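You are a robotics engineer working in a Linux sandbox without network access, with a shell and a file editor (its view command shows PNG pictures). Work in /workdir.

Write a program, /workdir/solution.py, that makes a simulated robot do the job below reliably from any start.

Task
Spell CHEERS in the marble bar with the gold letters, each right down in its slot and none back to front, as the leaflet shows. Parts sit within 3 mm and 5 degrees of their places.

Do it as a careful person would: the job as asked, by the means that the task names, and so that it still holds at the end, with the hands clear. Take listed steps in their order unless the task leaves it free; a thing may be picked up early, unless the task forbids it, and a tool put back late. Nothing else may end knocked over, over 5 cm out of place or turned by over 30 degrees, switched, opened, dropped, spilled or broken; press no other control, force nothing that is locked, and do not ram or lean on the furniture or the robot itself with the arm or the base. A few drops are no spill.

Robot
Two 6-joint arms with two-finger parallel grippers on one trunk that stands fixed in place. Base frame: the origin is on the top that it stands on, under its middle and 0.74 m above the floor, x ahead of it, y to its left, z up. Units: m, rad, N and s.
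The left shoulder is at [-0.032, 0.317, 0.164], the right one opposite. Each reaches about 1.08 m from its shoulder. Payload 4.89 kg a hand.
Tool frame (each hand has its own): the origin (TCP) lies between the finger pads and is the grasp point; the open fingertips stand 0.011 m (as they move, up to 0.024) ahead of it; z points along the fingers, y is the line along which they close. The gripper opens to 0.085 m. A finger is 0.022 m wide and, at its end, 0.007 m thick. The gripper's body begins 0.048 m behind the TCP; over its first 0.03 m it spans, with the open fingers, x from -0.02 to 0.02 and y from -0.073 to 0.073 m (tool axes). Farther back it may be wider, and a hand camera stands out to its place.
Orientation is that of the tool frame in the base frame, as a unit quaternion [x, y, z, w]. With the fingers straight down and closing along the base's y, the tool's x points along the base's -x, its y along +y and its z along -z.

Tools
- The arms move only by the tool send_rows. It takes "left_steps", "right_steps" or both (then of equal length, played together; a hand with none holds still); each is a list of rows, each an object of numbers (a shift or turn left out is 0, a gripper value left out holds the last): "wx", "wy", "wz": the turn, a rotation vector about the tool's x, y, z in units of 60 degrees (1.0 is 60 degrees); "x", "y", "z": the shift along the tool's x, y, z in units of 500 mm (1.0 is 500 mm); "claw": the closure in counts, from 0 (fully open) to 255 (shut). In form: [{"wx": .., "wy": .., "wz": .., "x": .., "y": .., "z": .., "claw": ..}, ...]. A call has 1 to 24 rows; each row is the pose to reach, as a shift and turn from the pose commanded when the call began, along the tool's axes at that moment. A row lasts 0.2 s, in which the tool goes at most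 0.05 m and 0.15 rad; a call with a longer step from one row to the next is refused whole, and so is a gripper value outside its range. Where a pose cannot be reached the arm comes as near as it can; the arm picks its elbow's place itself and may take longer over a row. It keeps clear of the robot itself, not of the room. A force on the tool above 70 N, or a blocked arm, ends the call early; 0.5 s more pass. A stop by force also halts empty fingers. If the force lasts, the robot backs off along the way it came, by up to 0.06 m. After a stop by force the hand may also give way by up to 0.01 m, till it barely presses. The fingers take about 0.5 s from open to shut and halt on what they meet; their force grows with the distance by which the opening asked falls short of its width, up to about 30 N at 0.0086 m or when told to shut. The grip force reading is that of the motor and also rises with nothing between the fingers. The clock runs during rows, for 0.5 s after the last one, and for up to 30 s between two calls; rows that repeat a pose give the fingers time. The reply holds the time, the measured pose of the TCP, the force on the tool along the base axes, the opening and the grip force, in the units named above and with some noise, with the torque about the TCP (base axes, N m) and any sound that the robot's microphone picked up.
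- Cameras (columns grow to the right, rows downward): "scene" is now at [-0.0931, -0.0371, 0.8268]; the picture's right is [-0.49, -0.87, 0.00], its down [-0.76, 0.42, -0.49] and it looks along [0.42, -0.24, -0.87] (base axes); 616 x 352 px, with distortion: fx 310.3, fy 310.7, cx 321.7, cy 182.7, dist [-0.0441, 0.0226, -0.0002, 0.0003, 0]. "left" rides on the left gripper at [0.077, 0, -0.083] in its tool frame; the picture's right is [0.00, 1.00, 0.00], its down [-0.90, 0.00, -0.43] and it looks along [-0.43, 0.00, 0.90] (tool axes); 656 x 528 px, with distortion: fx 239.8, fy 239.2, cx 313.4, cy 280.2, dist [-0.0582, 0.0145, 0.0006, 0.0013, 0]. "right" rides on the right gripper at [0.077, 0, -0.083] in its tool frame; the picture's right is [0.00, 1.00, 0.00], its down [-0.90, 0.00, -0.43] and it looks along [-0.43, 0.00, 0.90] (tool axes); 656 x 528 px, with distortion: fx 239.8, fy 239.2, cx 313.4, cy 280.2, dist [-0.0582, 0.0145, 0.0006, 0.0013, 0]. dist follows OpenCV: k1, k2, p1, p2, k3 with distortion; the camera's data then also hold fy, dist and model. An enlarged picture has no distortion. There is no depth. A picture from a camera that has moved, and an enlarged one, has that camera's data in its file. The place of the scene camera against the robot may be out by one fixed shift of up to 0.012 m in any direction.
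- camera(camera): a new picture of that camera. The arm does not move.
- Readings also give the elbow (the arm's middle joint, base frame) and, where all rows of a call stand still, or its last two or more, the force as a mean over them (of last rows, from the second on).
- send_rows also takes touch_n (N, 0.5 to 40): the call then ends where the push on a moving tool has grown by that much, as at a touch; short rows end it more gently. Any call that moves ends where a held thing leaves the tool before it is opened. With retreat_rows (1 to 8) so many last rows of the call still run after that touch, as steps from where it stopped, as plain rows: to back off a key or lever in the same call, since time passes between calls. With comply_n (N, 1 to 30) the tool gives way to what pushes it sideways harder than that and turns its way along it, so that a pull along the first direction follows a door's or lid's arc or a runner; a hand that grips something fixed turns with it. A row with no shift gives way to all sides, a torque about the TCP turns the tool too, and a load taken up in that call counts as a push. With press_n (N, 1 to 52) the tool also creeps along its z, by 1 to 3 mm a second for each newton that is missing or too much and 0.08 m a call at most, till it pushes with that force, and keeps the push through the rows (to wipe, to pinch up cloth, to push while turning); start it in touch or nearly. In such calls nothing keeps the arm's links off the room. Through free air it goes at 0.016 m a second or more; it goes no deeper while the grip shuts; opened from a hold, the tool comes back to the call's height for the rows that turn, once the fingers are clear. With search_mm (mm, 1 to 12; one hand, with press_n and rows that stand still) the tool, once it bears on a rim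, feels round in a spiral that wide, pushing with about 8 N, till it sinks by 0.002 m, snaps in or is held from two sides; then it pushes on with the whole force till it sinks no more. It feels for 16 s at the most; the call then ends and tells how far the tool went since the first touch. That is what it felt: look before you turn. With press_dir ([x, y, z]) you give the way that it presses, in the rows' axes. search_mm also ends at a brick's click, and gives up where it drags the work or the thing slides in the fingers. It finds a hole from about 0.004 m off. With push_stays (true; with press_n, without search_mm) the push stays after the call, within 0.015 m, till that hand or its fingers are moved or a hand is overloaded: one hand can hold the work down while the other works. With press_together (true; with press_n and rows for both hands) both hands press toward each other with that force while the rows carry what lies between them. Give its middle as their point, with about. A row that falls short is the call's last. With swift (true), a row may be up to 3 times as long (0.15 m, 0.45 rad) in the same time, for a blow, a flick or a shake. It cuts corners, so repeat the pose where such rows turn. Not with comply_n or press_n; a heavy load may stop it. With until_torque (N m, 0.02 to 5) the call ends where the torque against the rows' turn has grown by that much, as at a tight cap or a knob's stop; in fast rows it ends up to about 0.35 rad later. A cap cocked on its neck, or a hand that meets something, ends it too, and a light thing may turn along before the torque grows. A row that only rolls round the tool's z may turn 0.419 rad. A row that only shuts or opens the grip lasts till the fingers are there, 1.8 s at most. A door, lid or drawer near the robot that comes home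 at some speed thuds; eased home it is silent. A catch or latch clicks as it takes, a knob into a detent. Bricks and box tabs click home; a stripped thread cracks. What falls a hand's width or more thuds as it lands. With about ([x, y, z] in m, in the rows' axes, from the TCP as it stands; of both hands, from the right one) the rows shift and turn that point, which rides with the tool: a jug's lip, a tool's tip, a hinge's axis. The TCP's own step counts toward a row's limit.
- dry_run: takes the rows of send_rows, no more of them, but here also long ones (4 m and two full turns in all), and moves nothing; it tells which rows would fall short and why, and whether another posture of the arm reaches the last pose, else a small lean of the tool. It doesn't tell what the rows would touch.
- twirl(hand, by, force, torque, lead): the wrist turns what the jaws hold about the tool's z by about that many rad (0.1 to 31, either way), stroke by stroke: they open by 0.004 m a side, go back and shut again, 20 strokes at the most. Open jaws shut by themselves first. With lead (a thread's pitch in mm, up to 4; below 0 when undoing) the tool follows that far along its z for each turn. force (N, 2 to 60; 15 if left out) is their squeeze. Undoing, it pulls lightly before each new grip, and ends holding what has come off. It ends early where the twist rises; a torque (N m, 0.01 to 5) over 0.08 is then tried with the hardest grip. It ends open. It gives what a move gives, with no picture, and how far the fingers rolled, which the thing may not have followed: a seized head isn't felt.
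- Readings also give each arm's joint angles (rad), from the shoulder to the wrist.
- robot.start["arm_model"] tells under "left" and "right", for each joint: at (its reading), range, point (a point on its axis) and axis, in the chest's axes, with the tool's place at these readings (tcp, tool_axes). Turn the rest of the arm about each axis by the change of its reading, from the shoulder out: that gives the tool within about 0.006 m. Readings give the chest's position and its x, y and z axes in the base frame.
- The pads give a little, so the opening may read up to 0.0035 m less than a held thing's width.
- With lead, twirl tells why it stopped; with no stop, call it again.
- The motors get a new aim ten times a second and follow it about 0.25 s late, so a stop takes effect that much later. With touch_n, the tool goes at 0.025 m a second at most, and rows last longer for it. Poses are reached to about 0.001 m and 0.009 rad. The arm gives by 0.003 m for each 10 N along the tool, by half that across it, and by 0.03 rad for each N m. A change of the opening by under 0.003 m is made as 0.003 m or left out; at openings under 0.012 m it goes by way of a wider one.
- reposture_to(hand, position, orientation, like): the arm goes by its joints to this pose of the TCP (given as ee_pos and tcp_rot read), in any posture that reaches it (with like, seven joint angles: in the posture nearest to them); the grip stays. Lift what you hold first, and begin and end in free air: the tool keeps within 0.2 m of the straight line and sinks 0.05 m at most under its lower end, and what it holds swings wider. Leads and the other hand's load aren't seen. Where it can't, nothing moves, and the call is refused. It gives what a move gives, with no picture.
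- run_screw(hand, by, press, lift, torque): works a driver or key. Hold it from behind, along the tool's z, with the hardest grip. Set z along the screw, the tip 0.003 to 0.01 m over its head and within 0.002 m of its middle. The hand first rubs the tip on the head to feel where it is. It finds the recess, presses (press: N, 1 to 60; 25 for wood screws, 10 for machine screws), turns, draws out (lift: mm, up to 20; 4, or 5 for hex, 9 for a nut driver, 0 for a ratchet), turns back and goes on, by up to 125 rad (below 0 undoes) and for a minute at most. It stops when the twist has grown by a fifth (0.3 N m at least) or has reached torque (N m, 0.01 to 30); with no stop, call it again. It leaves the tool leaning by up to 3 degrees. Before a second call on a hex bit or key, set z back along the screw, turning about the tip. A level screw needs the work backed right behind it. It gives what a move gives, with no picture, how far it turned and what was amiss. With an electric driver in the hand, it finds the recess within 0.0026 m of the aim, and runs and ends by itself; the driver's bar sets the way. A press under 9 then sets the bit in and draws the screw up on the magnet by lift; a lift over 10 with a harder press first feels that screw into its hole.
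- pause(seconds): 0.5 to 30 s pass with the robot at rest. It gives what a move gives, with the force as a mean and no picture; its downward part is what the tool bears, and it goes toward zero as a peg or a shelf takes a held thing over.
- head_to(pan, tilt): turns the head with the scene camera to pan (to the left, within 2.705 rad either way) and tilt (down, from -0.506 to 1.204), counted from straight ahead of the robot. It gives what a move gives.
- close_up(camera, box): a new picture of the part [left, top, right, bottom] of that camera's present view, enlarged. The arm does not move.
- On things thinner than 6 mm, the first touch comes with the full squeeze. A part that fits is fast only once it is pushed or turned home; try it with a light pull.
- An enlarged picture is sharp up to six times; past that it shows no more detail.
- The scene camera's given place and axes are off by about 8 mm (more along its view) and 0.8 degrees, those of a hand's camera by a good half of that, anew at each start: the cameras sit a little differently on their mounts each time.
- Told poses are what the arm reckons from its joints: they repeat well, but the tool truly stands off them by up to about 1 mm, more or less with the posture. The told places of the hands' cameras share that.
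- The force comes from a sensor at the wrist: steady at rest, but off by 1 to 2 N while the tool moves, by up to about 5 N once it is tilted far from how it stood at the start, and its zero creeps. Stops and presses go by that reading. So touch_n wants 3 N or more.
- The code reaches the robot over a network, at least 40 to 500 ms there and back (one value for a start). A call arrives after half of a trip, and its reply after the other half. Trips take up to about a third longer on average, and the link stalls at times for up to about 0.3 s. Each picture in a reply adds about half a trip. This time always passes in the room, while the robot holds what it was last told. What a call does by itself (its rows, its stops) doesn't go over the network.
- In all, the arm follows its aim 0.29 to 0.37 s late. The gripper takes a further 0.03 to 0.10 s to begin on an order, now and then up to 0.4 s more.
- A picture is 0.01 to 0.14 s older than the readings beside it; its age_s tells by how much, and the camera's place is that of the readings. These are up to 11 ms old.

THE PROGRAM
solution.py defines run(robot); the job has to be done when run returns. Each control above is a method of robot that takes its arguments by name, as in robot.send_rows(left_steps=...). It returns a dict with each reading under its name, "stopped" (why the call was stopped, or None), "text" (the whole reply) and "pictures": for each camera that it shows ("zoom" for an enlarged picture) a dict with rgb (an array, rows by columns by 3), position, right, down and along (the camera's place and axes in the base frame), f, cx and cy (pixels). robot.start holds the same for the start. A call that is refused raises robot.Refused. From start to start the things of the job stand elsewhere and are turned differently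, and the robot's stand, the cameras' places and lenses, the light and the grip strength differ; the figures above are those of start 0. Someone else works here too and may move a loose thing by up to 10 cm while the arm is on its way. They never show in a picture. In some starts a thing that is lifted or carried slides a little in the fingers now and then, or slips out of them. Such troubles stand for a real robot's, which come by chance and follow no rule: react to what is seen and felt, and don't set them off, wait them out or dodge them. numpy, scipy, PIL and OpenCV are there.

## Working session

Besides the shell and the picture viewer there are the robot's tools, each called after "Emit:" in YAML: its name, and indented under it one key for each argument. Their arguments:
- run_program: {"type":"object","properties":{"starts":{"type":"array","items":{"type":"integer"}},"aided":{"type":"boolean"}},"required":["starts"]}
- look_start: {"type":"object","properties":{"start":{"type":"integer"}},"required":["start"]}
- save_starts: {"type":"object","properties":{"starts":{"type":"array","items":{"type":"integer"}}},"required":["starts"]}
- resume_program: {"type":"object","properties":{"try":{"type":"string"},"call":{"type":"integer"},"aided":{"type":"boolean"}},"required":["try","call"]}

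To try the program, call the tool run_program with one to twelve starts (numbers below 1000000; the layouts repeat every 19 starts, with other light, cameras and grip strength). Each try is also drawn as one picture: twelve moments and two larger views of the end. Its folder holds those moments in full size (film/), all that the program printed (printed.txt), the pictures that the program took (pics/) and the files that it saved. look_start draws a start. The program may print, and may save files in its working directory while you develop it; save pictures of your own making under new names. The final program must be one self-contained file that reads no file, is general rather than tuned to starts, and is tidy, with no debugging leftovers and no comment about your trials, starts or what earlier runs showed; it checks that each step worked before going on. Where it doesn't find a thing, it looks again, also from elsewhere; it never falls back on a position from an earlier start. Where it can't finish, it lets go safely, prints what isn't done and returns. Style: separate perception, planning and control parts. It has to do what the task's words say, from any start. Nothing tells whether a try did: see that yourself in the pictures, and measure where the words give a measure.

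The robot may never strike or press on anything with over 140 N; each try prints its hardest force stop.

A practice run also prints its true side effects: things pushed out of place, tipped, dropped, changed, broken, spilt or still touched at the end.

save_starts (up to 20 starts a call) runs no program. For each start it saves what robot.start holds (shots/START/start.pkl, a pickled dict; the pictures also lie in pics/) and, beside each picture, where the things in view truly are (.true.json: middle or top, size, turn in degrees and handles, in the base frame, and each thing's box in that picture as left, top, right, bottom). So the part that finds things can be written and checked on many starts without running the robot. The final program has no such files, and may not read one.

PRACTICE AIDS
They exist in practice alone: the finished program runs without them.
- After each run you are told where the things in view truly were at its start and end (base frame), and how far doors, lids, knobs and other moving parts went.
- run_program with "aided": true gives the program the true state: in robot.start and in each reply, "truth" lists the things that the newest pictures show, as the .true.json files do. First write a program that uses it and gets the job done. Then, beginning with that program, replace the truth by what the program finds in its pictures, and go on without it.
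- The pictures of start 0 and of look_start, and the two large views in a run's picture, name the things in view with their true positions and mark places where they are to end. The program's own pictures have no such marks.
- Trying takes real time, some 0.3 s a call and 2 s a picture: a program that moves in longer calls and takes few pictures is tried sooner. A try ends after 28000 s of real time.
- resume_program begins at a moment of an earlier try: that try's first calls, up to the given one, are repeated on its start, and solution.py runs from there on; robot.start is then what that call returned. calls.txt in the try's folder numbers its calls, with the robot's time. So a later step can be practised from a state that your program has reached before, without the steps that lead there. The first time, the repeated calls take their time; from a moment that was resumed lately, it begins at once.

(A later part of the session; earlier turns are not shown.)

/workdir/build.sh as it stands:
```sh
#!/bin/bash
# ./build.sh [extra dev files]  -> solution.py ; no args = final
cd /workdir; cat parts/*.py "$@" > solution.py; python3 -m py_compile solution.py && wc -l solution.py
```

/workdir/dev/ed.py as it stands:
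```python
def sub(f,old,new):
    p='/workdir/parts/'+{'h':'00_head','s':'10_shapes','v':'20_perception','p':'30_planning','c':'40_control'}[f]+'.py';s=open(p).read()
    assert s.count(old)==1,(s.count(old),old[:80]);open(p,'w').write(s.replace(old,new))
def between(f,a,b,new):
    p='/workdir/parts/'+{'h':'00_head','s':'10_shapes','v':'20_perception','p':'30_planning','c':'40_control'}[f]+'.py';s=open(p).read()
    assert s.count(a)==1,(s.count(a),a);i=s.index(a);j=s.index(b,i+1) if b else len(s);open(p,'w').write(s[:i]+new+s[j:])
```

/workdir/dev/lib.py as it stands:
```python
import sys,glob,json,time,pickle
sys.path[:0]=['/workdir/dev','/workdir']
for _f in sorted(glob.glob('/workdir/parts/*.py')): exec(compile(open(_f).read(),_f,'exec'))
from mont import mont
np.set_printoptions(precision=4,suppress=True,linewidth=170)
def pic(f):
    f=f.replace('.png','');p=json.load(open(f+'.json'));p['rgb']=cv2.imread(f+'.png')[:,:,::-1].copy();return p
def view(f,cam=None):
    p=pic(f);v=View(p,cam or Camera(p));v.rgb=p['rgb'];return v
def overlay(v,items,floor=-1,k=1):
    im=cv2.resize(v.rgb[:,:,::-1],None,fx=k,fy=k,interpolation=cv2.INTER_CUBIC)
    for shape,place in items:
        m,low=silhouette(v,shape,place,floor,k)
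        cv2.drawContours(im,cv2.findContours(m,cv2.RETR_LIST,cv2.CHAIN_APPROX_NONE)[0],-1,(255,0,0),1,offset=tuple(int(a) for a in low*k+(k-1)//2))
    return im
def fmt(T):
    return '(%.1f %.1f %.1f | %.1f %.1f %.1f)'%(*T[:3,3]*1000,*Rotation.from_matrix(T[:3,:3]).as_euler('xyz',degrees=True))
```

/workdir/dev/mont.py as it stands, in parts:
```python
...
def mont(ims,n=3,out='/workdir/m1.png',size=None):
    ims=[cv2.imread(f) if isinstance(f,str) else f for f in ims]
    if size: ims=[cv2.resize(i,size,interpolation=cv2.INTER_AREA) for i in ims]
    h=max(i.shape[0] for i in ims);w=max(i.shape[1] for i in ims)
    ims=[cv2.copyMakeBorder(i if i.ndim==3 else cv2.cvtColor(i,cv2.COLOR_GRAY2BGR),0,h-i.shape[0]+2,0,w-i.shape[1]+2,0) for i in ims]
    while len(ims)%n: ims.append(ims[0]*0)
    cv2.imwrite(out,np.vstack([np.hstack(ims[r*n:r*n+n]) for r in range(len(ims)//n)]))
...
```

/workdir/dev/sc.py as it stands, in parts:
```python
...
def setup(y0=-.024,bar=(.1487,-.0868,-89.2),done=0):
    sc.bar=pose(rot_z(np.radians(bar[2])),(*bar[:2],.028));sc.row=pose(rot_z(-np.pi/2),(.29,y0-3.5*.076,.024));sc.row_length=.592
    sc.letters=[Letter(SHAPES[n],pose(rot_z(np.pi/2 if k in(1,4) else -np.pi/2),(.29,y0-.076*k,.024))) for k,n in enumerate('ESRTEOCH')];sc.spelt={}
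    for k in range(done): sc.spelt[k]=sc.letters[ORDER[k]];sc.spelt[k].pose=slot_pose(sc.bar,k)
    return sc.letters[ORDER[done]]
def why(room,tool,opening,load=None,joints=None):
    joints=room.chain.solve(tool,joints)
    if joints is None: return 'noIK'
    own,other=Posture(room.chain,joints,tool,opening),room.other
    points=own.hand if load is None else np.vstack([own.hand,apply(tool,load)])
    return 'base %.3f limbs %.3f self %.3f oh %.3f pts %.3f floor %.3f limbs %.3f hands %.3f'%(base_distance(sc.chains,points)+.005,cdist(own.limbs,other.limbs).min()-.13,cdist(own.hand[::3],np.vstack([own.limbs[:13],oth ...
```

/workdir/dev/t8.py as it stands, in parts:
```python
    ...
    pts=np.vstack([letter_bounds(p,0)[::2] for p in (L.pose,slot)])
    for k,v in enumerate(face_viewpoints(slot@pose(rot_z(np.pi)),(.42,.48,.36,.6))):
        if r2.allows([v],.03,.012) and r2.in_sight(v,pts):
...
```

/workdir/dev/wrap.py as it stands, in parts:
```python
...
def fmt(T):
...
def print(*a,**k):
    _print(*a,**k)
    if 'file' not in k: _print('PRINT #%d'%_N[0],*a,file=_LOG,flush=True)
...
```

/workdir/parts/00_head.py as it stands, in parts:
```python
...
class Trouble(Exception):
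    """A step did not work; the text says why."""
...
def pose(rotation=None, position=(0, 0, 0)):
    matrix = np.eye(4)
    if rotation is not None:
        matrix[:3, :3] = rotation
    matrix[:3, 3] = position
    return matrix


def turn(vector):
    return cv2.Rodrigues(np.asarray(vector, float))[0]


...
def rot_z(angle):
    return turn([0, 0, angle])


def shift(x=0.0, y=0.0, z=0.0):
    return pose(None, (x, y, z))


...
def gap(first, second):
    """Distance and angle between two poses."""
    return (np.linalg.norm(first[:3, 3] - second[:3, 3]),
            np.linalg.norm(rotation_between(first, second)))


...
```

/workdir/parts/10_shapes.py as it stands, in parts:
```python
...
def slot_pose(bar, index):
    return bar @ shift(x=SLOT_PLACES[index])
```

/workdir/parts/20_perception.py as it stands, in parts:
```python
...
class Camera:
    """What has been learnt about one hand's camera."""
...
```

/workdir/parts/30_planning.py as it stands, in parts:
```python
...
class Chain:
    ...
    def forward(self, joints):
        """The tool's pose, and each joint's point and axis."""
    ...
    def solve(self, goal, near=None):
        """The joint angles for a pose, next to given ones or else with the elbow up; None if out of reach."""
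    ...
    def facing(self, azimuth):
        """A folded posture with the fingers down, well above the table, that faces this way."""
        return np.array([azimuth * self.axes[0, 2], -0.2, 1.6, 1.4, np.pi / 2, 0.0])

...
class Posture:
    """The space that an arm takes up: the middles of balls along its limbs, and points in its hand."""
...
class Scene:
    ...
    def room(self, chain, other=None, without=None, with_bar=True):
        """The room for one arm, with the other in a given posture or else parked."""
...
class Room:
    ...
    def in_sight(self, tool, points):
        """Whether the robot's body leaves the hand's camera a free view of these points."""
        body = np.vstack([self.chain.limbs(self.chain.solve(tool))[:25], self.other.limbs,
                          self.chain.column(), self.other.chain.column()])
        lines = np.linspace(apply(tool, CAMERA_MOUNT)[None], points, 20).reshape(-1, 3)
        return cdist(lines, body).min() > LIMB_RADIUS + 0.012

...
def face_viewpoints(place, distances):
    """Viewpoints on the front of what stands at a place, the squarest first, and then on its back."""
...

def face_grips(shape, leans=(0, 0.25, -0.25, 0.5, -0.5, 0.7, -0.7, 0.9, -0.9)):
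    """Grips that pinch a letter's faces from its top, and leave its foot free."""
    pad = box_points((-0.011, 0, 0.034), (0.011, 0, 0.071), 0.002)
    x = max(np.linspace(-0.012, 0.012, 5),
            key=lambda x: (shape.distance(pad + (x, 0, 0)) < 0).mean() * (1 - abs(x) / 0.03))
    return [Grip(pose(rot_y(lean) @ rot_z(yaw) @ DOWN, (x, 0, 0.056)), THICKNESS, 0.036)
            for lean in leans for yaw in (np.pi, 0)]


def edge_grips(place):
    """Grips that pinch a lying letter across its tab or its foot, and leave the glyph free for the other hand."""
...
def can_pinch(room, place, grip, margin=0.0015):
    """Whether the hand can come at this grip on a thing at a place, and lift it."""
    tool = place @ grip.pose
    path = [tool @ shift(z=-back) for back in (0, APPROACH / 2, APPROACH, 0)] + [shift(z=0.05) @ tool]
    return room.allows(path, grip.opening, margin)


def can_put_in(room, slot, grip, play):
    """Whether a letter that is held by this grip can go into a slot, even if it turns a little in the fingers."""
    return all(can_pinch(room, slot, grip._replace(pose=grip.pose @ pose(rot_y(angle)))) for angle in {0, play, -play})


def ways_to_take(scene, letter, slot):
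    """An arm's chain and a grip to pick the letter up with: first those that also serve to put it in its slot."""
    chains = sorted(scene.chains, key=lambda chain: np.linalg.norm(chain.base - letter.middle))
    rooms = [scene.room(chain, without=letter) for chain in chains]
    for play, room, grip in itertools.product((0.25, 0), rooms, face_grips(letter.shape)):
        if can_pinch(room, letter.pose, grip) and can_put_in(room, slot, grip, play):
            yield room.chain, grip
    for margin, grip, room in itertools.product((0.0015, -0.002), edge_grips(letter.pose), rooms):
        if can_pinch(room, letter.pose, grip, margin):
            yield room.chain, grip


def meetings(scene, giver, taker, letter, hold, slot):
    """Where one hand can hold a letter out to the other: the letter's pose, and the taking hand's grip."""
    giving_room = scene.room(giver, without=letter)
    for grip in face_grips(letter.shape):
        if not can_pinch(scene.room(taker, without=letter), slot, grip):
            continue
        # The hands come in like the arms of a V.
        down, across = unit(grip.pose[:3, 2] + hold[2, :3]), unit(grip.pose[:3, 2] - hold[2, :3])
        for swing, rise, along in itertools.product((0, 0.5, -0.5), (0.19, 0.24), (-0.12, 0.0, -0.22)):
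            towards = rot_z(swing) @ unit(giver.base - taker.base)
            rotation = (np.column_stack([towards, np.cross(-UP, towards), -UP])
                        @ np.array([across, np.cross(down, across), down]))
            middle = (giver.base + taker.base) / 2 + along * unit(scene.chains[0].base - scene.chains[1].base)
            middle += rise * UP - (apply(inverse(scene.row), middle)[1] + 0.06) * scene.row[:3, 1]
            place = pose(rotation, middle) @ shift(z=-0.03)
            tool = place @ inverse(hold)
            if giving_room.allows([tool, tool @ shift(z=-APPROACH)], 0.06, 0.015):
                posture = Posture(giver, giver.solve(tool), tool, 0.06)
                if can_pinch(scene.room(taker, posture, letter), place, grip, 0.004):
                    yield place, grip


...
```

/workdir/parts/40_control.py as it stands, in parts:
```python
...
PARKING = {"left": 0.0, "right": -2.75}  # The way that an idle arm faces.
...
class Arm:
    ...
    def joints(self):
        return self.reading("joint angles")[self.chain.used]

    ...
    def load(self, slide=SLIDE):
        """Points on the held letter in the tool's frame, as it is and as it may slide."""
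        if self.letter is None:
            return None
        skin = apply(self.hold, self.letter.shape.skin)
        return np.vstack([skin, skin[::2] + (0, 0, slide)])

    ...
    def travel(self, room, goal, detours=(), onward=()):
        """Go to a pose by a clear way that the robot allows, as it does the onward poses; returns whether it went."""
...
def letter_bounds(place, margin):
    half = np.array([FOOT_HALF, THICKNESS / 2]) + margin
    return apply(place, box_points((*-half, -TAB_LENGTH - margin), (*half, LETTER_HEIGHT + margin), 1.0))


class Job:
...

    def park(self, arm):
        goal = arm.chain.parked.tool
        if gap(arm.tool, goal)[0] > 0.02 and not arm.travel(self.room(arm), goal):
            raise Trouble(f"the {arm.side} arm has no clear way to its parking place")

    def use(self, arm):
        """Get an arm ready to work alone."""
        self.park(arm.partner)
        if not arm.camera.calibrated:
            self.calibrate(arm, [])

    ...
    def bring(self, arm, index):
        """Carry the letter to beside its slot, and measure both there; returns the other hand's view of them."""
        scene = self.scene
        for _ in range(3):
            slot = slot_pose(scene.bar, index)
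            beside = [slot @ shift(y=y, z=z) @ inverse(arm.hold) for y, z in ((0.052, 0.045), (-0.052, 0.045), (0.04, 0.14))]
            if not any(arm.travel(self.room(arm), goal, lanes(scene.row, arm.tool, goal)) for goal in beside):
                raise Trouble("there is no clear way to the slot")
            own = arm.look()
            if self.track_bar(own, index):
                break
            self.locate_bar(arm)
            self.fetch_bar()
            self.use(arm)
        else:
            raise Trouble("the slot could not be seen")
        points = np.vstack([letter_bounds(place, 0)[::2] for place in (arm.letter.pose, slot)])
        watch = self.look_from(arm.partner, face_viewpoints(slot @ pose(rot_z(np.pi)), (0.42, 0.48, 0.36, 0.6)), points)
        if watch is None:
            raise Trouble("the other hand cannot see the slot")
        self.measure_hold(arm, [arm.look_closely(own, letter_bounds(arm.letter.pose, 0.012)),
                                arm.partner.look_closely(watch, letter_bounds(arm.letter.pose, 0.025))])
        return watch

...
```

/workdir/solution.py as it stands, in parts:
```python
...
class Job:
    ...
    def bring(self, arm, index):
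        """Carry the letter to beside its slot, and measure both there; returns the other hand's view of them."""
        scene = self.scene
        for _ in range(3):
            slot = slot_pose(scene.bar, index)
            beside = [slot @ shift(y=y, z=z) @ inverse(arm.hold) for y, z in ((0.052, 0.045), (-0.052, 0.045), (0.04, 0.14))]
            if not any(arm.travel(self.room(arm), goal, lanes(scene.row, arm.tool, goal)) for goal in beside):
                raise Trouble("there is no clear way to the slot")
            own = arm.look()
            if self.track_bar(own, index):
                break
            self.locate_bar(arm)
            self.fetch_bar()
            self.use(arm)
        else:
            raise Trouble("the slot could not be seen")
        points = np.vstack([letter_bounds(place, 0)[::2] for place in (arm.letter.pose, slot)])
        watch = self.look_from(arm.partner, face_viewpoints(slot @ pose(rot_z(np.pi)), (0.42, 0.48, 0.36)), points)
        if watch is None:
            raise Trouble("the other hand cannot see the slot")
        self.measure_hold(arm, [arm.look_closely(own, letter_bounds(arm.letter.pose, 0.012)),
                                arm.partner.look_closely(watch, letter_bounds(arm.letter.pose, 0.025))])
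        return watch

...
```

```bash
cd /workdir && cat > dev/t10.py <<'E'
exec(open('/workdir/dev/sc.py').read())
for y0,bar in ((-.024,(.1487,-.0868,-89.2)),(-.074,(.1607,-.0893,-86.3))):
  ix=5
  L=setup(y0,bar,ix);slot=slot_pose(sc.bar,ix);room=sc.room(RC,without=L)
  for g in face_grips(L.shape,np.radians(np.arange(-55,1,5))):
    if y0==-.024 or 1: print(fmt(g.pose),int(can_pinch(room,L.pose,g)),int(can_pinch(room,slot,g)),end=' ; ' if abs(g.pose[1,1]+1)<.01 else '\n')
L=setup(-.024,(.1487,-.0868,-89.2),5);slot=slot_pose(sc.bar,5)
ch=LC;g=face_grips(L.shape)[0];goal=slot@g.pose;r2=sc.room(RC,Posture(ch,ch.solve(goal),goal,.014))
pts=np.vstack([letter_bounds(p,0)[::2] for p in (slot@shift(y=.052,z=.045),slot)])
for k,v in enumerate(face_viewpoints(slot@pose(rot_z(np.pi)),(.6,))):
    q=RC.solve(v)
    if v[1,3]<-.3 and v[0,3]<0 and (q is None or q[0]<0): print(k,fmt(v),q if q is None else q[0],why(r2,v,.03),q is not None and r2.in_sight(v,pts))
E
python3 dev/t10.py | cut -c1-190
```

```text
(0.0 0.0 56.0 | 180.0 -55.0 -0.0) 0 0 ; (0.0 0.0 56.0 | 180.0 55.0 180.0) 0 0
(0.0 0.0 56.0 | 180.0 -50.0 -0.0) 0 0 ; (0.0 0.0 56.0 | 180.0 50.0 180.0) 0 0
(0.0 0.0 56.0 | 180.0 -45.0 -0.0) 0 0 ; (0.0 0.0 56.0 | 180.0 45.0 180.0) 0 0
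(0.0 0.0 56.0 | 180.0 -40.0 -0.0) 0 1 ; (0.0 0.0 56.0 | 180.0 40.0 180.0) 0 0
(0.0 0.0 56.0 | 180.0 -35.0 -0.0) 1 1 ; (0.0 0.0 56.0 | 180.0 35.0 180.0) 0 0
(0.0 0.0 56.0 | 180.0 -30.0 -0.0) 1 1 ; (0.0 0.0 56.0 | 180.0 30.0 180.0) 0 0
(0.0 0.0 56.0 | 180.0 -25.0 -0.0) 1 1 ; (0.0 0.0 56.0 | 180.0 25.0 180.0) 1 1
(0.0 0.0 56.0 | 180.0 -20.0 -0.0) 1 1 ; (0.0 0.0 56.0 | 180.0 20.0 180.0) 1 1
(0.0 0.0 56.0 | 180.0 -15.0 -0.0) 1 1 ; (0.0 0.0 56.0 | 180.0 15.0 180.0) 1 1
(0.0 0.0 56.0 | 180.0 -10.0 -0.0) 1 1 ; (0.0 0.0 56.0 | 180.0 10.0 180.0) 1 1
(0.0 0.0 56.0 | 180.0 -5.0 -0.0) 1 1 ; (0.0 0.0 56.0 | 180.0 5.0 180.0) 1 0
(0.0 0.0 56.0 | 180.0 0.0 -0.0) 1 0 ; (0.0 0.0 56.0 | 180.0 0.0 180.0) 1 0
(0.0 0.0 56.0 | 180.0 -55.0 -0.0) 0 0 ; (0.0 0.0 56.0 | 180.0 55.0 180.0) 0 0
(0.0 0.0 56.0 | 180.0 -50.0 -0.0) 0 0 ; (0.0 0.0 56.0 | 180.0 50.0 180.0) 0 0
(0.0 0.0 56.0 | 180.0 -45.0 -0.0) 0 0 ; (0.0 0.0 56.0 | 180.0 45.0 180.0) 0 0
(0.0 0.0 56.0 | 180.0 -40.0 -0.0) 0 1 ; (0.0 0.0 56.0 | 180.0 40.0 180.0) 0 0
(0.0 0.0 56.0 | 180.0 -35.0 -0.0) 0 1 ; (0.0 0.0 56.0 | 180.0 35.0 180.0) 0 0
(0.0 0.0 56.0 | 180.0 -30.0 -0.0) 1 1 ; (0.0 0.0 56.0 | 180.0 30.0 180.0) 0 0
(0.0 0.0 56.0 | 180.0 -25.0 -0.0) 1 1 ; (0.0 0.0 56.0 | 180.0 25.0 180.0) 1 1
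(0.0 0.0 56.0 | 180.0 -20.0 -0.0) 1 1 ; (0.0 0.0 56.0 | 180.0 20.0 180.0) 1 1
(0.0 0.0 56.0 | 180.0 -15.0 -0.0) 1 1 ; (0.0 0.0 56.0 | 180.0 15.0 180.0) 1 1
(0.0 0.0 56.0 | 180.0 -10.0 -0.0) 1 1 ; (0.0 0.0 56.0 | 180.0 10.0 180.0) 1 1
(0.0 0.0 56.0 | 180.0 -5.0 -0.0) 1 1 ; (0.0 0.0 56.0 | 180.0 5.0 180.0) 1 1
(0.0 0.0 56.0 | 180.0 0.0 -0.0) 1 0 ; (0.0 0.0 56.0 | 180.0 0.0 180.0) 1 0
95 (-173.5 -390.9 453.5 | 143.7 35.1 143.2) None noIK False
96 (-244.9 -358.8 392.0 | 180.0 60.2 -164.9) None noIK False
98 (-240.7 -409.0 376.3 | 131.7 41.6 135.7) None noIK False
105 (-143.0 -417.8 467.1 | -180.0 48.7 -150.6) None noIK False
106 (-177.8 -380.4 453.5 | -143.7 35.1 -98.6) None noIK False
107 (-129.0 -466.8 453.5 | 143.7 35.1 157.5) None noIK False
108 (-206.2 -453.4 392.0 | 180.0 60.2 -150.6) None noIK False
109 (-238.4 -414.7 376.3 | -131.7 41.6 -91.1) None noIK False
110 (-189.6 -501.0 376.3 | 131.7 41.6 150.0) None noIK False
113 (-114.3 -305.1 515.2 | 153.9 27.6 134.2) None noIK False
119 (-92.8 -369.1 515.2 | 153.9 27.6 148.5) None noIK False
126 (-92.8 -485.3 467.1 | -180.0 48.7 -136.2) None noIK False
127 (-135.7 -457.8 453.5 | -143.7 35.1 -84.3) None noIK False
128 (-67.1 -529.4 453.5 | 143.7 35.1 171.9) -2.796999885228764 base 0.166 limbs 0.145 self 0.130 oh 0.074 pts 0.475 floor 0.421 limbs 0.149 hands 0.335 False
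129 (-145.2 -535.5 392.0 | -180.0 60.2 -136.2) -2.8186965345927155 base 0.124 limbs 0.146 self 0.143 oh 0.075 pts 0.485 floor 0.348 limbs 0.151 hands 0.349 False
130 (-186.0 -505.9 376.3 | -131.7 41.6 -76.8) None noIK False
131 (-117.4 -577.6 376.3 | 131.7 41.6 164.3) -2.7022094240384407 base 0.122 limbs 0.141 self 0.132 oh 0.069 pts 0.476 floor 0.341 limbs 0.138 hands 0.348 False
135 (-68.1 -375.5 526.2 | 180.0 37.2 -150.6) None noIK False
137 (-56.2 -425.8 515.2 | 153.9 27.6 162.8) None noIK False
141 (-30.7 -425.8 526.2 | 180.0 37.2 -136.2) None noIK False
142 (-75.4 -400.0 515.2 | -153.9 27.6 -89.6) None noIK False
143 (-6.8 -471.6 515.2 | 153.9 27.6 177.2) None noIK False
150 (-27.4 -538.4 467.1 | -180.0 48.7 -121.9) -2.5829183325982363 base 0.189 limbs 0.128 self 0.124 oh 0.062 pts 0.458 floor 0.444 limbs 0.127 hands 0.327 False
151 (-75.8 -522.3 453.5 | -143.7 35.1 -70.0) -2.703255175720388 base 0.166 limbs 0.141 self 0.148 oh 0.069 pts 0.479 floor 0.421 limbs 0.139 hands 0.332 False
153 (-65.8 -600.0 392.0 | -180.0 60.2 -121.9) None noIK False
154 (-112.6 -581.4 376.3 | -131.7 41.6 -62.5) -2.5741588311921593 base 0.118 limbs 0.134 self 0.142 oh 0.062 pts 0.473 floor 0.341 limbs 0.126 hands 0.342 False
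155 (-28.4 -633.8 376.3 | 131.7 41.6 178.7) -2.350973844086678 base 0.116 limbs 0.120 self 0.119 oh 0.047 pts 0.429 floor 0.341 limbs 0.101 hands 0.337 False
160 (-31.7 -451.4 515.2 | -153.9 27.6 -75.3) None noIK False
```

```bash
cd /workdir && cat > dev/e1.py <<'E'
exec(open('/workdir/dev/ed.py').read())
between('p','def ways_to_take(','def meetings(','''def ways_to_take(scene, letter, slot):
    """An arm's chain and a grip to pick the letter up with: first those that also serve to put it in its slot.

    The right arm stands by the rack, so it had best do the putting in, and the left one the helping.
    """
    rooms = [scene.room(chain, without=letter) for chain in scene.chains]
    for room, play, grip in itertools.product(rooms[::-1], (0.25, 0), face_grips(letter.shape)):
        if can_pinch(room, letter.pose, grip) and can_put_in(room, slot, grip, play):
            yield room.chain, grip
    for margin, room, grip in itertools.product((0.0015, -0.002), rooms, edge_grips(letter.pose)):
        if can_pinch(room, letter.pose, grip, margin):
            yield room.chain, grip


''')
sub('p','leans=(0, 0.25, -0.25, 0.5, -0.5, 0.7, -0.7, 0.9, -0.9)','leans=(0, 0.2, -0.2, 0.4, -0.4, 0.6, -0.6, 0.85, -0.85)')
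sub('c','(0.42, 0.48, 0.36, 0.6)','(0.42, 0.48, 0.36)')
between('c','    def park(self, arm):','    def use(self, arm):','''    def park(self, arm):
        """Fold the arm out of the way: at its parking place, or else as near to it as it can turn."""
        chain = arm.chain
        for azimuth in np.linspace(PARKING[arm.side], arm.joints[0] * chain.axes[0, 2], 6):
            goal = chain.forward(chain.facing(azimuth))[0]
            if gap(arm.tool, goal)[0] < 0.02 or arm.travel(self.room(arm), goal):
                return
        raise Trouble(f"the {arm.side} arm has no clear way to its parking place")

''')
E
python3 dev/e1.py; sed -i 's/(.42,.48,.36,.6)/(.42,.48,.36)/' dev/t8.py; python3 dev/t8.py; ./build.sh dev/wrap.py
```

```text
C right (-12.0 0.0 56.0 | 180.0 0.0 -0.0) 256,-468,152 256,91,152 0.1s
   watch 0 (348.7 81.0 348.3 | 180.0 48.7 0.8) 10 0.0s
H right (-12.0 0.0 56.0 | 180.0 0.0 -0.0) 256,-544,152 256,25,152 0.1s
   watch 0 (349.7 15.0 348.3 | 180.0 48.7 0.8) 9 0.0s
E right (0.0 0.0 56.0 | 180.0 0.0 -0.0) 230,-24,132 230,-53,132 0.0s
   watch 0 (350.6 -51.0 348.3 | 180.0 48.7 0.8) 9 0.0s
E right (0.0 0.0 56.0 | 180.0 0.0 -0.0) 245,-328,132 245,-119,132 0.1s
   watch 0 (351.5 -117.0 348.3 | 180.0 48.7 0.8) 9 0.0s
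R right (0.0 0.0 56.0 | 180.0 -11.5 -0.0) 230,-176,132 230,-185,132 0.1s
   watch 0 (352.4 -183.0 348.3 | 180.0 48.7 0.8) 9 0.0s
S right (0.0 0.0 56.0 | 180.0 -22.9 -0.0) 230,-100,132 230,-251,132 0.1s
   watch 36 (346.4 -199.0 348.3 | 180.0 48.7 15.1) 8 0.2s
C right (-12.0 0.0 56.0 | 180.0 22.9 0.0) 290,-518,202 201,91,202 0.2s
   watch 0 (352.0 88.4 348.3 | 180.0 48.7 3.7) 10 0.0s
H right (-12.0 0.0 56.0 | 180.0 0.0 -0.0) 256,-594,152 256,25,152 0.1s
   watch 0 (356.3 22.6 348.3 | 180.0 48.7 3.7) 9 0.0s
E right (0.0 0.0 56.0 | 180.0 0.0 -0.0) 230,-74,132 230,-53,132 0.0s
   watch 0 (360.5 -43.3 348.3 | 180.0 48.7 3.7) 9 0.0s
E right (0.0 0.0 56.0 | 180.0 0.0 -0.0) 290,-378,262 215,-119,262 0.2s
   watch 0 (364.8 -109.2 348.3 | 180.0 48.7 3.7) 9 0.0s
R right (0.0 0.0 56.0 | 180.0 -11.5 -0.0) 230,-226,132 230,-185,132 0.1s
   watch 36 (359.5 -125.5 348.3 | 180.0 48.7 18.0) 9 0.1s
S right (0.0 0.0 56.0 | 180.0 -22.9 -0.0) 230,-150,132 230,-251,132 0.1s
   watch 36 (363.8 -191.3 348.3 | 180.0 48.7 18.0) 8 0.2s
1710 solution.py
```

Emit:
run_program:
  starts: [6,13]
  aided: true

```text
start 6: the program ran to its end; ended at 1576 s after 935 calls; force stops 0; side effects: none; picture: runs/016_start6/film.png
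truly, at the start (base frame, m): marble bar middle [0.177, -0.266, 0.014], turned -92.0 degrees; c-shaped letter middle [0.29, -0.48, 0.054], turned -90.0 degrees; h-shaped letter middle [0.29, -0.556, 0.055], turned -90.0 degrees; e-shaped letter middle [0.29, -0.024, 0.055], turned -90.0 degrees; e-shaped letter middle [0.29, -0.328, 0.055], turned 90.0 degrees; r-shaped letter middle [0.29, -0.176, 0.055], turned -90.0 degrees; s-shaped letter middle [0.29, -0.1, 0.054], turned 90.0 degrees; sign leaflet middle [0.526, -0.33, 0.133], turned -106.0 degrees; t-shaped letter middle [0.29, -0.252, 0.055], turned -90.0 degrees
truly, at the end (base frame, m): marble bar middle [0.161, -0.089, 0.014], turned -86.0 degrees; c-shaped letter middle [0.221, 0.087, 0.027], turned 94.0 degrees; h-shaped letter middle [0.153, 0.01, 0.059], turned 94.0 degrees; e-shaped letter middle [0.223, -0.001, 0.041], turned -89.0 degrees; e-shaped letter middle [0.29, -0.328, 0.055], turned 90.0 degrees; r-shaped letter middle [0.22, -0.101, 0.027], turned 92.0 degrees; s-shaped letter middle [0.231, -0.319, 0.025], turned 95.0 degrees; flute bowl middle [0.24, 0.202, 0.076], turned -90.0 degrees
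Trouble: the letter C could not be made out in the fingers.
Trouble: no hand can get at the letter C.
Trouble: no hand can get at the letter C.
Trouble: no hand can get at the letter C.
Trouble: no hand can get at the letter C.
Trouble: no hand can get at the letter C.
Trouble: the letter H does not sit well.
Trouble: the letter H does not sit well.
Trouble: the letter H does not sit well.
Trouble: the letter H does not sit well.
Trouble: the letter H does not sit well.
Trouble: the letter H does not sit well.
Trouble: the letter E could not be made out in the fingers.
Trouble: no hand can get at the letter E.
Trouble: no hand can get at the letter E.
Trouble: no hand can get at the letter E.
Trouble: no hand can get at the letter E.
Trouble: no hand can get at the letter E.
Trouble: no hand can get at the letter E.
Trouble: no hand can get at the letter E.
Trouble: no hand can get at the letter E.
Trouble: no hand can get at the letter E.
Trouble: no hand can get at the letter E.
Trouble: no hand can get at the letter E.
Trouble: the letter R could not be made out in the fingers.
Trouble: no hand can get at the letter R.
Trouble: no hand can get at the letter R.
Trouble: no hand can get at the letter R.
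Trouble: no hand can get at the letter R.
Trouble: no hand can get at the letter R.
Trouble: the letter S could not be made out in the fingers.
Trouble: no hand can get at the letter S.
Trouble: no hand can get at the letter S.
Trouble: no hand can get at the letter S.
Trouble: no hand can get at the letter S.
Trouble: no hand can get at the letter S.
Not done: the letter C is not in slot 1.
Not done: the letter H is not in slot 2.
Not done: the letter E is not in slot 3.
Not done: the letter E is not in slot 4.
Not done: the letter R is not in slot 5.
Not done: the letter S is not in slot 6.

start 13: the program ran to its end; ended at 2153 s after 1342 calls; force stops 0; side effects: none; picture: runs/016_start13/film.png
truly, at the start (base frame, m): marble bar middle [0.223, -0.279, 0.014], turned -89.0 degrees; c-shaped letter middle [0.29, -0.48, 0.054], turned -90.0 degrees; h-shaped letter middle [0.29, -0.556, 0.055], turned -90.0 degrees; e-shaped letter middle [0.29, -0.024, 0.055], turned -90.0 degrees; e-shaped letter middle [0.29, -0.328, 0.055], turned 90.0 degrees; r-shaped letter middle [0.29, -0.176, 0.055], turned -90.0 degrees; s-shaped letter middle [0.29, -0.1, 0.054], turned 90.0 degrees; o-shaped letter middle [0.29, -0.404, 0.054], turned -90.0 degrees; sign leaflet middle [0.569, -0.179, 0.133], turned -103.0 degrees; t-shaped letter middle [0.29, -0.252, 0.055], turned -90.0 degrees
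truly, at the end (base frame, m): marble bar middle [0.147, -0.086, 0.014], turned -89.0 degrees; c-shaped letter middle [0.222, 0.113, 0.027], turned 82.0 degrees; h-shaped letter middle [0.145, 0.013, 0.059], turned -89.0 degrees; e-shaped letter middle [0.249, 0.02, 0.02], turned -18.0 degrees; e-shaped letter middle [0.29, -0.328, 0.055], turned 90.0 degrees; r-shaped letter middle [0.223, -0.092, 0.027], turned 91.0 degrees; s-shaped letter middle [0.241, -0.367, 0.018], turned 175.0 degrees; flute leaflet middle [0.539, 0.47, 0.133], turned -90.0 degrees; flute bowl middle [0.285, 0.274, 0.076], turned -90.0 degrees; flute bowl middle [0.24, 0.202, 0.076], turned -90.0 degrees; o-shaped letter middle [0.29, -0.404, 0.054], turned -90.0 degrees; flute bowl middle [0.195, 0.276, 0.076], turned -90.0 degrees
Trouble: the letter C could not be made out in the fingers.
Trouble: no hand can get at the letter C.
Trouble: no hand can get at the letter C.
Trouble: no hand can get at the letter C.
Trouble: no hand can get at the letter C.
Trouble: no hand can get at the letter C.
Trouble: the letter H does not sit well.
Trouble: the letter H does not sit well.
Trouble: the letter H does not sit well.
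Trouble: the letter H does not sit well.
Trouble: the letter H does not sit well.
Trouble: the letter H does not sit well.
Trouble: the letter E could not be made out in the fingers.
Trouble: the letter E could not be made out in the fingers.
Trouble: the letter E could not be made out in the fingers.
Trouble: no hand can get at the letter E.
Trouble: no hand can get at the letter E.
Trouble: no hand can get at the letter E.
Trouble: no hand can get at the letter E.
Trouble: no hand can get at the letter E.
Trouble: no hand can get at the letter E.
Trouble: no hand can get at the letter E.
Trouble: no hand can get at the letter E.
Trouble: no hand can get at the letter E.
Trouble: the letter R could not be made out in the fingers.
Trouble: the letter R could not be made out in the fingers.
Trouble: the letter R could not be made out in the fingers.
Trouble: the letter R could not be made out in the fingers.
Trouble: the letter R could not be made out in the fingers.
Trouble: no hand can get at the letter R.
Trouble: the letter S could not be made out in the fingers.
Trouble: the letter S could not be made out in the fingers.
Trouble: the letter S could not be made out in the fingers.
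Trouble: the letter S could not be made out in the fingers.
Trouble: the letter S could not be made out in the fingers.
Trouble: the letter S could not be made out in the fingers.
Not done: the letter C is not in slot 1.
Not done: the letter H is not in slot 2.
Not done: the letter E is not in slot 3.
Not done: the letter E is not in slot 4.
Not done: the letter R is not in slot 5.
Not done: the letter S is not in slot 6.
```

```bash
cd /workdir; grep -n "" runs/016_start6/log.txt | cut -c1-210 | head -75
```

```text
1:  find_bar #8-8  -> (175.4 -265.1 28.0 | 0.0 0.0 -91.9) 
2:  find_row #8-8  -> None 
3:  find_bar #11-11  -> (175.5 -265.6 28.0 | 0.0 0.0 -91.9) 
4:  find_row #11-11  -> [(288.9 -293.0 24.0 | 0.0 0.0 -90.2) 0.594] 
5:  calibrate #11-20  -> [V8 V11 V14 V17 V20] (-2.5 -1.9 2.3 | -0.2 0.5 -0.1)(177.5 -265.8 28.0 | 0.0 0.0 -91.5)TRUE m [0.177, -0.266, 0.014] {'yaw': -92.0, 'tilt': 0}
6:  find_row #20-20  -> [(290.0 -290.0 24.0 | 0.0 0.0 -90.0) 0.592] 
7:survey #0-20 [J] -> None 
8:  track_bar #25-25 [J V25 0] -> True (177.5 -265.9 28.0 | 0.0 0.0 -91.6)TRUE m [0.177, -0.266, 0.014] {'yaw': -92.0, 'tilt': 0}
9:  feel #28-29 [left (160.9 -100.3 43.8 | -180.0 0.0 -91.6) 6] -> False (160.8 -100.5 44.7 | 179.8 -0.0 -91.5) F [-0.1 -0.3  0.6]
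10:     @31 send_rows {} ['F [-0.8, -6.1, 0.0] T [0.25, 0.07, 0.0] w 0.0276 at [0.1416, 0.0049, 0.0441]']
11:     @32 send_rows {} ['F [-0.5, -6.9, 0.5] T [-0.08, -0.04, -0.35] w 0.0276 at [0.1281, 0.0753, 0.0449]']
12:drag_bar #20-34 [J] -> left 
13:  find_bar #37-37  -> (160.7 -89.3 28.0 | 0.0 0.0 -86.1) 
14:locate_bar #34-37 [J left] -> V37 (160.7 -89.3 28.0 | 0.0 0.0 -86.1)TRUE m [0.161, -0.089, 0.014] {'yaw': -86.0, 'tilt': 0}
15:  recognise #49-49  -> [E(290.5 -24.0 24.3 | 0.2 0.1 -89.9) 0.9991 0.1233] 
16:  recognise #49-49  -> [S(290.8 -100.0 24.0 | -0.2 -0.0 90.1) 0.9998 0.1486] 
17:  recognise #49-49  -> [R(290.8 -176.1 24.1 | 0.2 -0.1 -90.0) 0.9986 0.1281] 
18:  recognise #49-49  -> [T(290.8 -252.1 23.9 | 0.2 0.1 -89.9) 0.9975 0.3976] 
19:  recognise #49-49  -> [E(291.1 -328.4 23.6 | -0.1 -0.0 90.1) 0.9977 0.1188] 
20:  recognise #49-49  -> [O(290.8 -404.6 23.8 | 0.1 -0.5 -91.8) 0.993 0.1069] 
21:  recognise #49-49  -> [C(292.0 -481.6 22.6 | -0.2 0.2 -90.0) 0.9988 0.1994] 
22:  recognise #49-49  -> [H(292.5 -558.7 22.2 | -0.1 0.1 -90.4) 0.9993 0.1236] 
23:read_rack #37-49 [J] -> None 
24:    find_bar #55-55  -> (155.5 -90.2 28.0 | 0.0 0.0 -85.7) 
25:  locate_bar #51-55 [J right] -> V55 (155.5 -90.2 28.0 | 0.0 0.0 -85.7)TRUE m [0.161, -0.089, 0.014] {'yaw': -86.0, 'tilt': 0}
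26:calibrate #51-64  -> [V55 V58 V61 V64] (1.4 5.9 -2.3 | -0.0 -0.5 0.3)(159.4 -89.4 28.0 | 0.0 0.0 -86.3)TRUE m [0.161, -0.089, 0.014] {'yaw': -86.0, 'tilt': 0}
27:    approach #64-68 [J right C(292.0 -481.6 22.6 | -0.2 0.2 -90.0) G14(-12.0 0.0 56.0 | 180.0 0.0 -0.0)] -> True 
28:      feel #72-73 [right (290.0 -467.0 78.7 | -179.8 0.2 -90.5) 6] -> False (290.7 -466.4 78.9 | -179.5 0.3 -90.6) F [-0.7 -0.7 -0.3]
29:    close_on #68-77  -> None C(290.0 -478.8 22.6 | 0.2 0.2 -90.5) mid [ 0.2899 -0.4789  0.0531] TRUE c [0.29, -0.48, 0.054] {'yaw': -90.0, 'tilt': 0}
30:  pick_up #64-79 [J C(289.7 -478.8 74.8 | -0.1 0.5 -90.5) 0] -> right 
31:         @80 dry_run {} ["right hand would fall short: row 2, 3, 4, 5, 6, 7 (row 2: the arm would meet the robot's body; short by 0.112 m and 0.017 rad; another posture of the "]
32:         @81 dry_run {} ["right hand would fall short: row 2, 3, 4, 5, 6, 7 (row 2: the arm would meet the robot's body; short by 0.094 m and 0.017 rad; another posture of the "]
33:         carry #82 290,-466,131 290,-466,261 343,-404,283 380,-307,294 380,-178,295 323,-36,284 200,92,261 200,92,129
34:      track_bar #85-85 [J V85 0] -> True (159.0 -89.3 28.0 | 0.0 0.0 -86.2)TRUE m [0.161, -0.089, 0.014] {'yaw': -86.0, 'tilt': 0}
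35:      find_in_hand #91-91  -> [(14.5 0.9 54.7 | 179.9 -0.1 0.2) 0.7862] 
36:    bring #79-91  -> V89 C(200.8 77.2 74.1 | 0.2 -0.3 -86.3) mid [0.2007 0.0773 0.1046] TRUE c [0.202, 0.078, 0.104] {'yaw': -86.0, 'tilt': 0}(350.6 88.3 348.1 | -179.9 48.7 3.6)
37:      feel #92-93 [right (147.8 89.9 115.7 | -179.9 -0.1 -86.0) 6] -> False (148.0 89.8 116.1 | 180.0 -0.2 -86.1) F [ 0.3 -0.4 -0.3]
38:      find_in_hand #94-94  -> [(13.9 0.8 55.1 | 179.9 -0.0 0.2) 0.5891] 
39:      !! line_up #94 Trouble('the letter C could not be made out in the fingers')
40:    !! put_in #94 Trouble('the letter C could not be made out in the fingers')
41:PRINT #94 Trouble: the letter C could not be made out in the fingers.
42:         carry #95 148,90,116 148,90,148 225,21,148 225,21,118
43:      feel #96-97 [right (225.0 20.7 87.6 | 180.0 -0.2 -86.1) 5] -> False (224.9 20.6 87.9 | 180.0 -0.2 -86.1) F [-0.5  1.1 -0.6]
44:    put_down #94-99 [J right] -> None 
45:  back_off #94-99 [J] -> None 
46:    find_bar #121-121  -> (160.9 -89.0 28.0 | 0.0 0.0 -86.1) 
47:    gold_lumps #121-121  -> [[0.2219 0.0719 0.027 ]] 
48:    find_loose #121-121  -> [(223.9 46.1 28.8 | 178.1 -86.5 95.7) 0.9941] 
49:  find #99-121  -> None C(223.9 46.1 28.8 | 178.1 -86.5 95.7) mid [0.2219 0.0765 0.0269] TRUE c [0.222, 0.077, 0.027] {'yaw': 94.0, 'tilt': 93}
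50:    !! pick_up #121 Trouble('no hand can get at the letter C')
51:PRINT #121 Trouble: no hand can get at the letter C.
52:  back_off #121-121 [J] -> None 
53:    find_bar #138-138  -> (160.8 -89.0 28.0 | 0.0 0.0 -86.1) 
54:    gold_lumps #138-138  -> [[0.2219 0.0724 0.0271]] 
55:    find_loose #138-138  -> [(223.8 46.1 29.0 | 178.4 -86.7 95.3) 0.9916] 
56:  find #121-138  -> None C(223.8 46.1 29.0 | 178.4 -86.7 95.3) mid [0.2218 0.0765 0.0273] TRUE c [0.222, 0.077, 0.027] {'yaw': 94.0, 'tilt': 93}
57:    !! pick_up #138 Trouble('no hand can get at the letter C')
58:PRINT #138 Trouble: no hand can get at the letter C.
59:  back_off #138-138 [J] -> None 
60:    find_bar #155-155  -> (160.8 -89.3 28.0 | 0.0 0.0 -86.1) 
61:    gold_lumps #155-155  -> [[0.2218 0.0728 0.0272]] 
62:    find_loose #155-155  -> [(223.8 46.1 29.2 | 175.4 -86.8 98.3) 0.992] 
63:  find #138-155  -> None C(223.8 46.1 29.2 | 175.4 -86.8 98.3) mid [0.2219 0.0765 0.0275] TRUE c [0.222, 0.077, 0.027] {'yaw': 94.0, 'tilt': 93}
64:    !! pick_up #155 Trouble('no hand can get at the letter C')
65:PRINT #155 Trouble: no hand can get at the letter C.
66:  back_off #155-155 [J] -> None 
67:    find_bar #172-172  -> (160.8 -88.9 28.0 | 0.0 0.0 -86.1) 
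68:    gold_lumps #172-172  -> [[0.2219 0.0725 0.0273]] 
69:    find_loose #172-172  -> [(223.8 46.2 29.2 | 177.9 -86.7 95.8) 0.9909] 
70:  find #155-172  -> None C(223.8 46.2 29.2 | 177.9 -86.7 95.8) mid [0.2218 0.0766 0.0274] TRUE c [0.222, 0.077, 0.027] {'yaw': 94.0, 'tilt': 93}
71:    !! pick_up #172 Trouble('no hand can get at the letter C')
72:PRINT #172 Trouble: no hand can get at the letter C.
73:  back_off #172-172 [J] -> None 
74:    find_bar #189-189  -> (160.8 -89.2 28.0 | 0.0 0.0 -86.1) 
75:    gold_lumps #189-189  -> [[0.2217 0.0728 0.0271]] 
```

```bash
cd /workdir && ls runs/016_start6/pics | sed -n 1,45p | tr '\n' ' '; grep -n "^ *8[0-2]\b" runs/016_start6/calls.txt | cut -c1-600; cat dev/mont.py
```

```text
000_left.json 000_left.png 000_right.json 000_right.png 000_scene.json 000_scene.png 009_left.json 009_left.png 013_left.json 013_left.png 016_left.json 016_left.png 020_left.json 020_left.png 023_left.json 023_left.png 030_left.json 030_left.png 046_left.json 046_left.png 049_left.json 049_left.png 050_zoom.json 050_zoom.png 054_left.json 054_left.png 055_zoom.json 055_zoom.png 058_left.json 058_left.png 059_zoom.json 059_zoom.png 068_right.json 068_right.png 072_right.json 072_right.png 075_right.json 075_right.png 079_right.json 079_right.png 085_right.json 085_right.png 104_right.json 104_right.png 109_left.json 80:80 130.7 s dry_run
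81:81 130.9 s dry_run
82:82 131.2 s dry_run
import cv2,numpy as np,sys
def mont(ims,n=3,out='/workdir/m1.png',size=None):
    ims=[cv2.imread(f) if isinstance(f,str) else f for f in ims]
    if size: ims=[cv2.resize(i,size,interpolation=cv2.INTER_AREA) for i in ims]
    h=max(i.shape[0] for i in ims);w=max(i.shape[1] for i in ims)
    ims=[cv2.copyMakeBorder(i if i.ndim==3 else cv2.cvtColor(i,cv2.COLOR_GRAY2BGR),0,h-i.shape[0]+2,0,w-i.shape[1]+2,0) for i in ims]
    while len(ims)%n: ims.append(ims[0]*0)
    cv2.imwrite(out,np.vstack([np.hstack(ims[r*n:r*n+n]) for r in range(len(ims)//n)]))
if __name__=='__main__':
    s=float(sys.argv[2]);mont(sys.argv[3:],int(sys.argv[1]),size=(int(656*s),int(528*s)))
```

```bash
cd /workdir && cat >> dev/lib.py <<'E'
class Run:
    def __init__(s,name):
        s.d='/workdir/runs/'+name+'/'
        calls=[int(l.split()[0]) for l in open(s.d+'calls.txt') if l.split()[-1] in('camera','close_up')]
        files=sorted((f for f in glob.glob(s.d+'pics/*.png') if '/000_' not in f),key=lambda f:int(f.split('/')[-1].split('_')[0]))
        s.f=dict(zip(calls,files));s.cams={}
        try:
            for k,(c,m) in pickle.load(open(s.d+'cams.pkl','rb')).items():
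                cam=Camera.__new__(Camera);cam.cast=c;cam.mount_error=m;s.cams[k]=cam
        except FileNotFoundError: pass
    def side(s,n):
        while 'zoom' in s.f.get(n,'zoom'): n-=1
        return 'left' if 'left' in s.f[n] else 'right'
    def view(s,n,side=None): return view(s.f[n],s.cams[side or s.side(n)])
def ev(v):
    e=v.evidence;return np.dstack([np.clip(-e,0,1)*160,np.clip(e,0,1)*255,np.clip(e,0,1)*255]).astype(np.uint8)
def P(x,y,z,a,b,c): return pose(Rotation.from_euler('xyz',(a,b,c),degrees=True).as_matrix(),np.array((x,y,z))/1000)
E
cat > dev/t10.py <<'E'
exec(open('/workdir/dev/lib.py').read())
r=Run('016_start6');print({k:v.split('/')[-1] for k,v in r.f.items() if 84<k<96})
ims=[]
for n,side in ((89,'left'),(90,'right'),(91,'left'),(94,'left')):
    v=r.view(n,side);ims+=[v.rgb[:,:,::-1]]
ims+=[ev(r.view(91,'left')),ev(r.view(94,'left'))]
mont(ims,3,size=(560,450))
E
python3 dev/t10.py
```

```text
{85: '104_right.png', 89: '109_left.png', 90: '110_zoom.png', 91: '111_zoom.png', 94: '114_zoom.png'}
```

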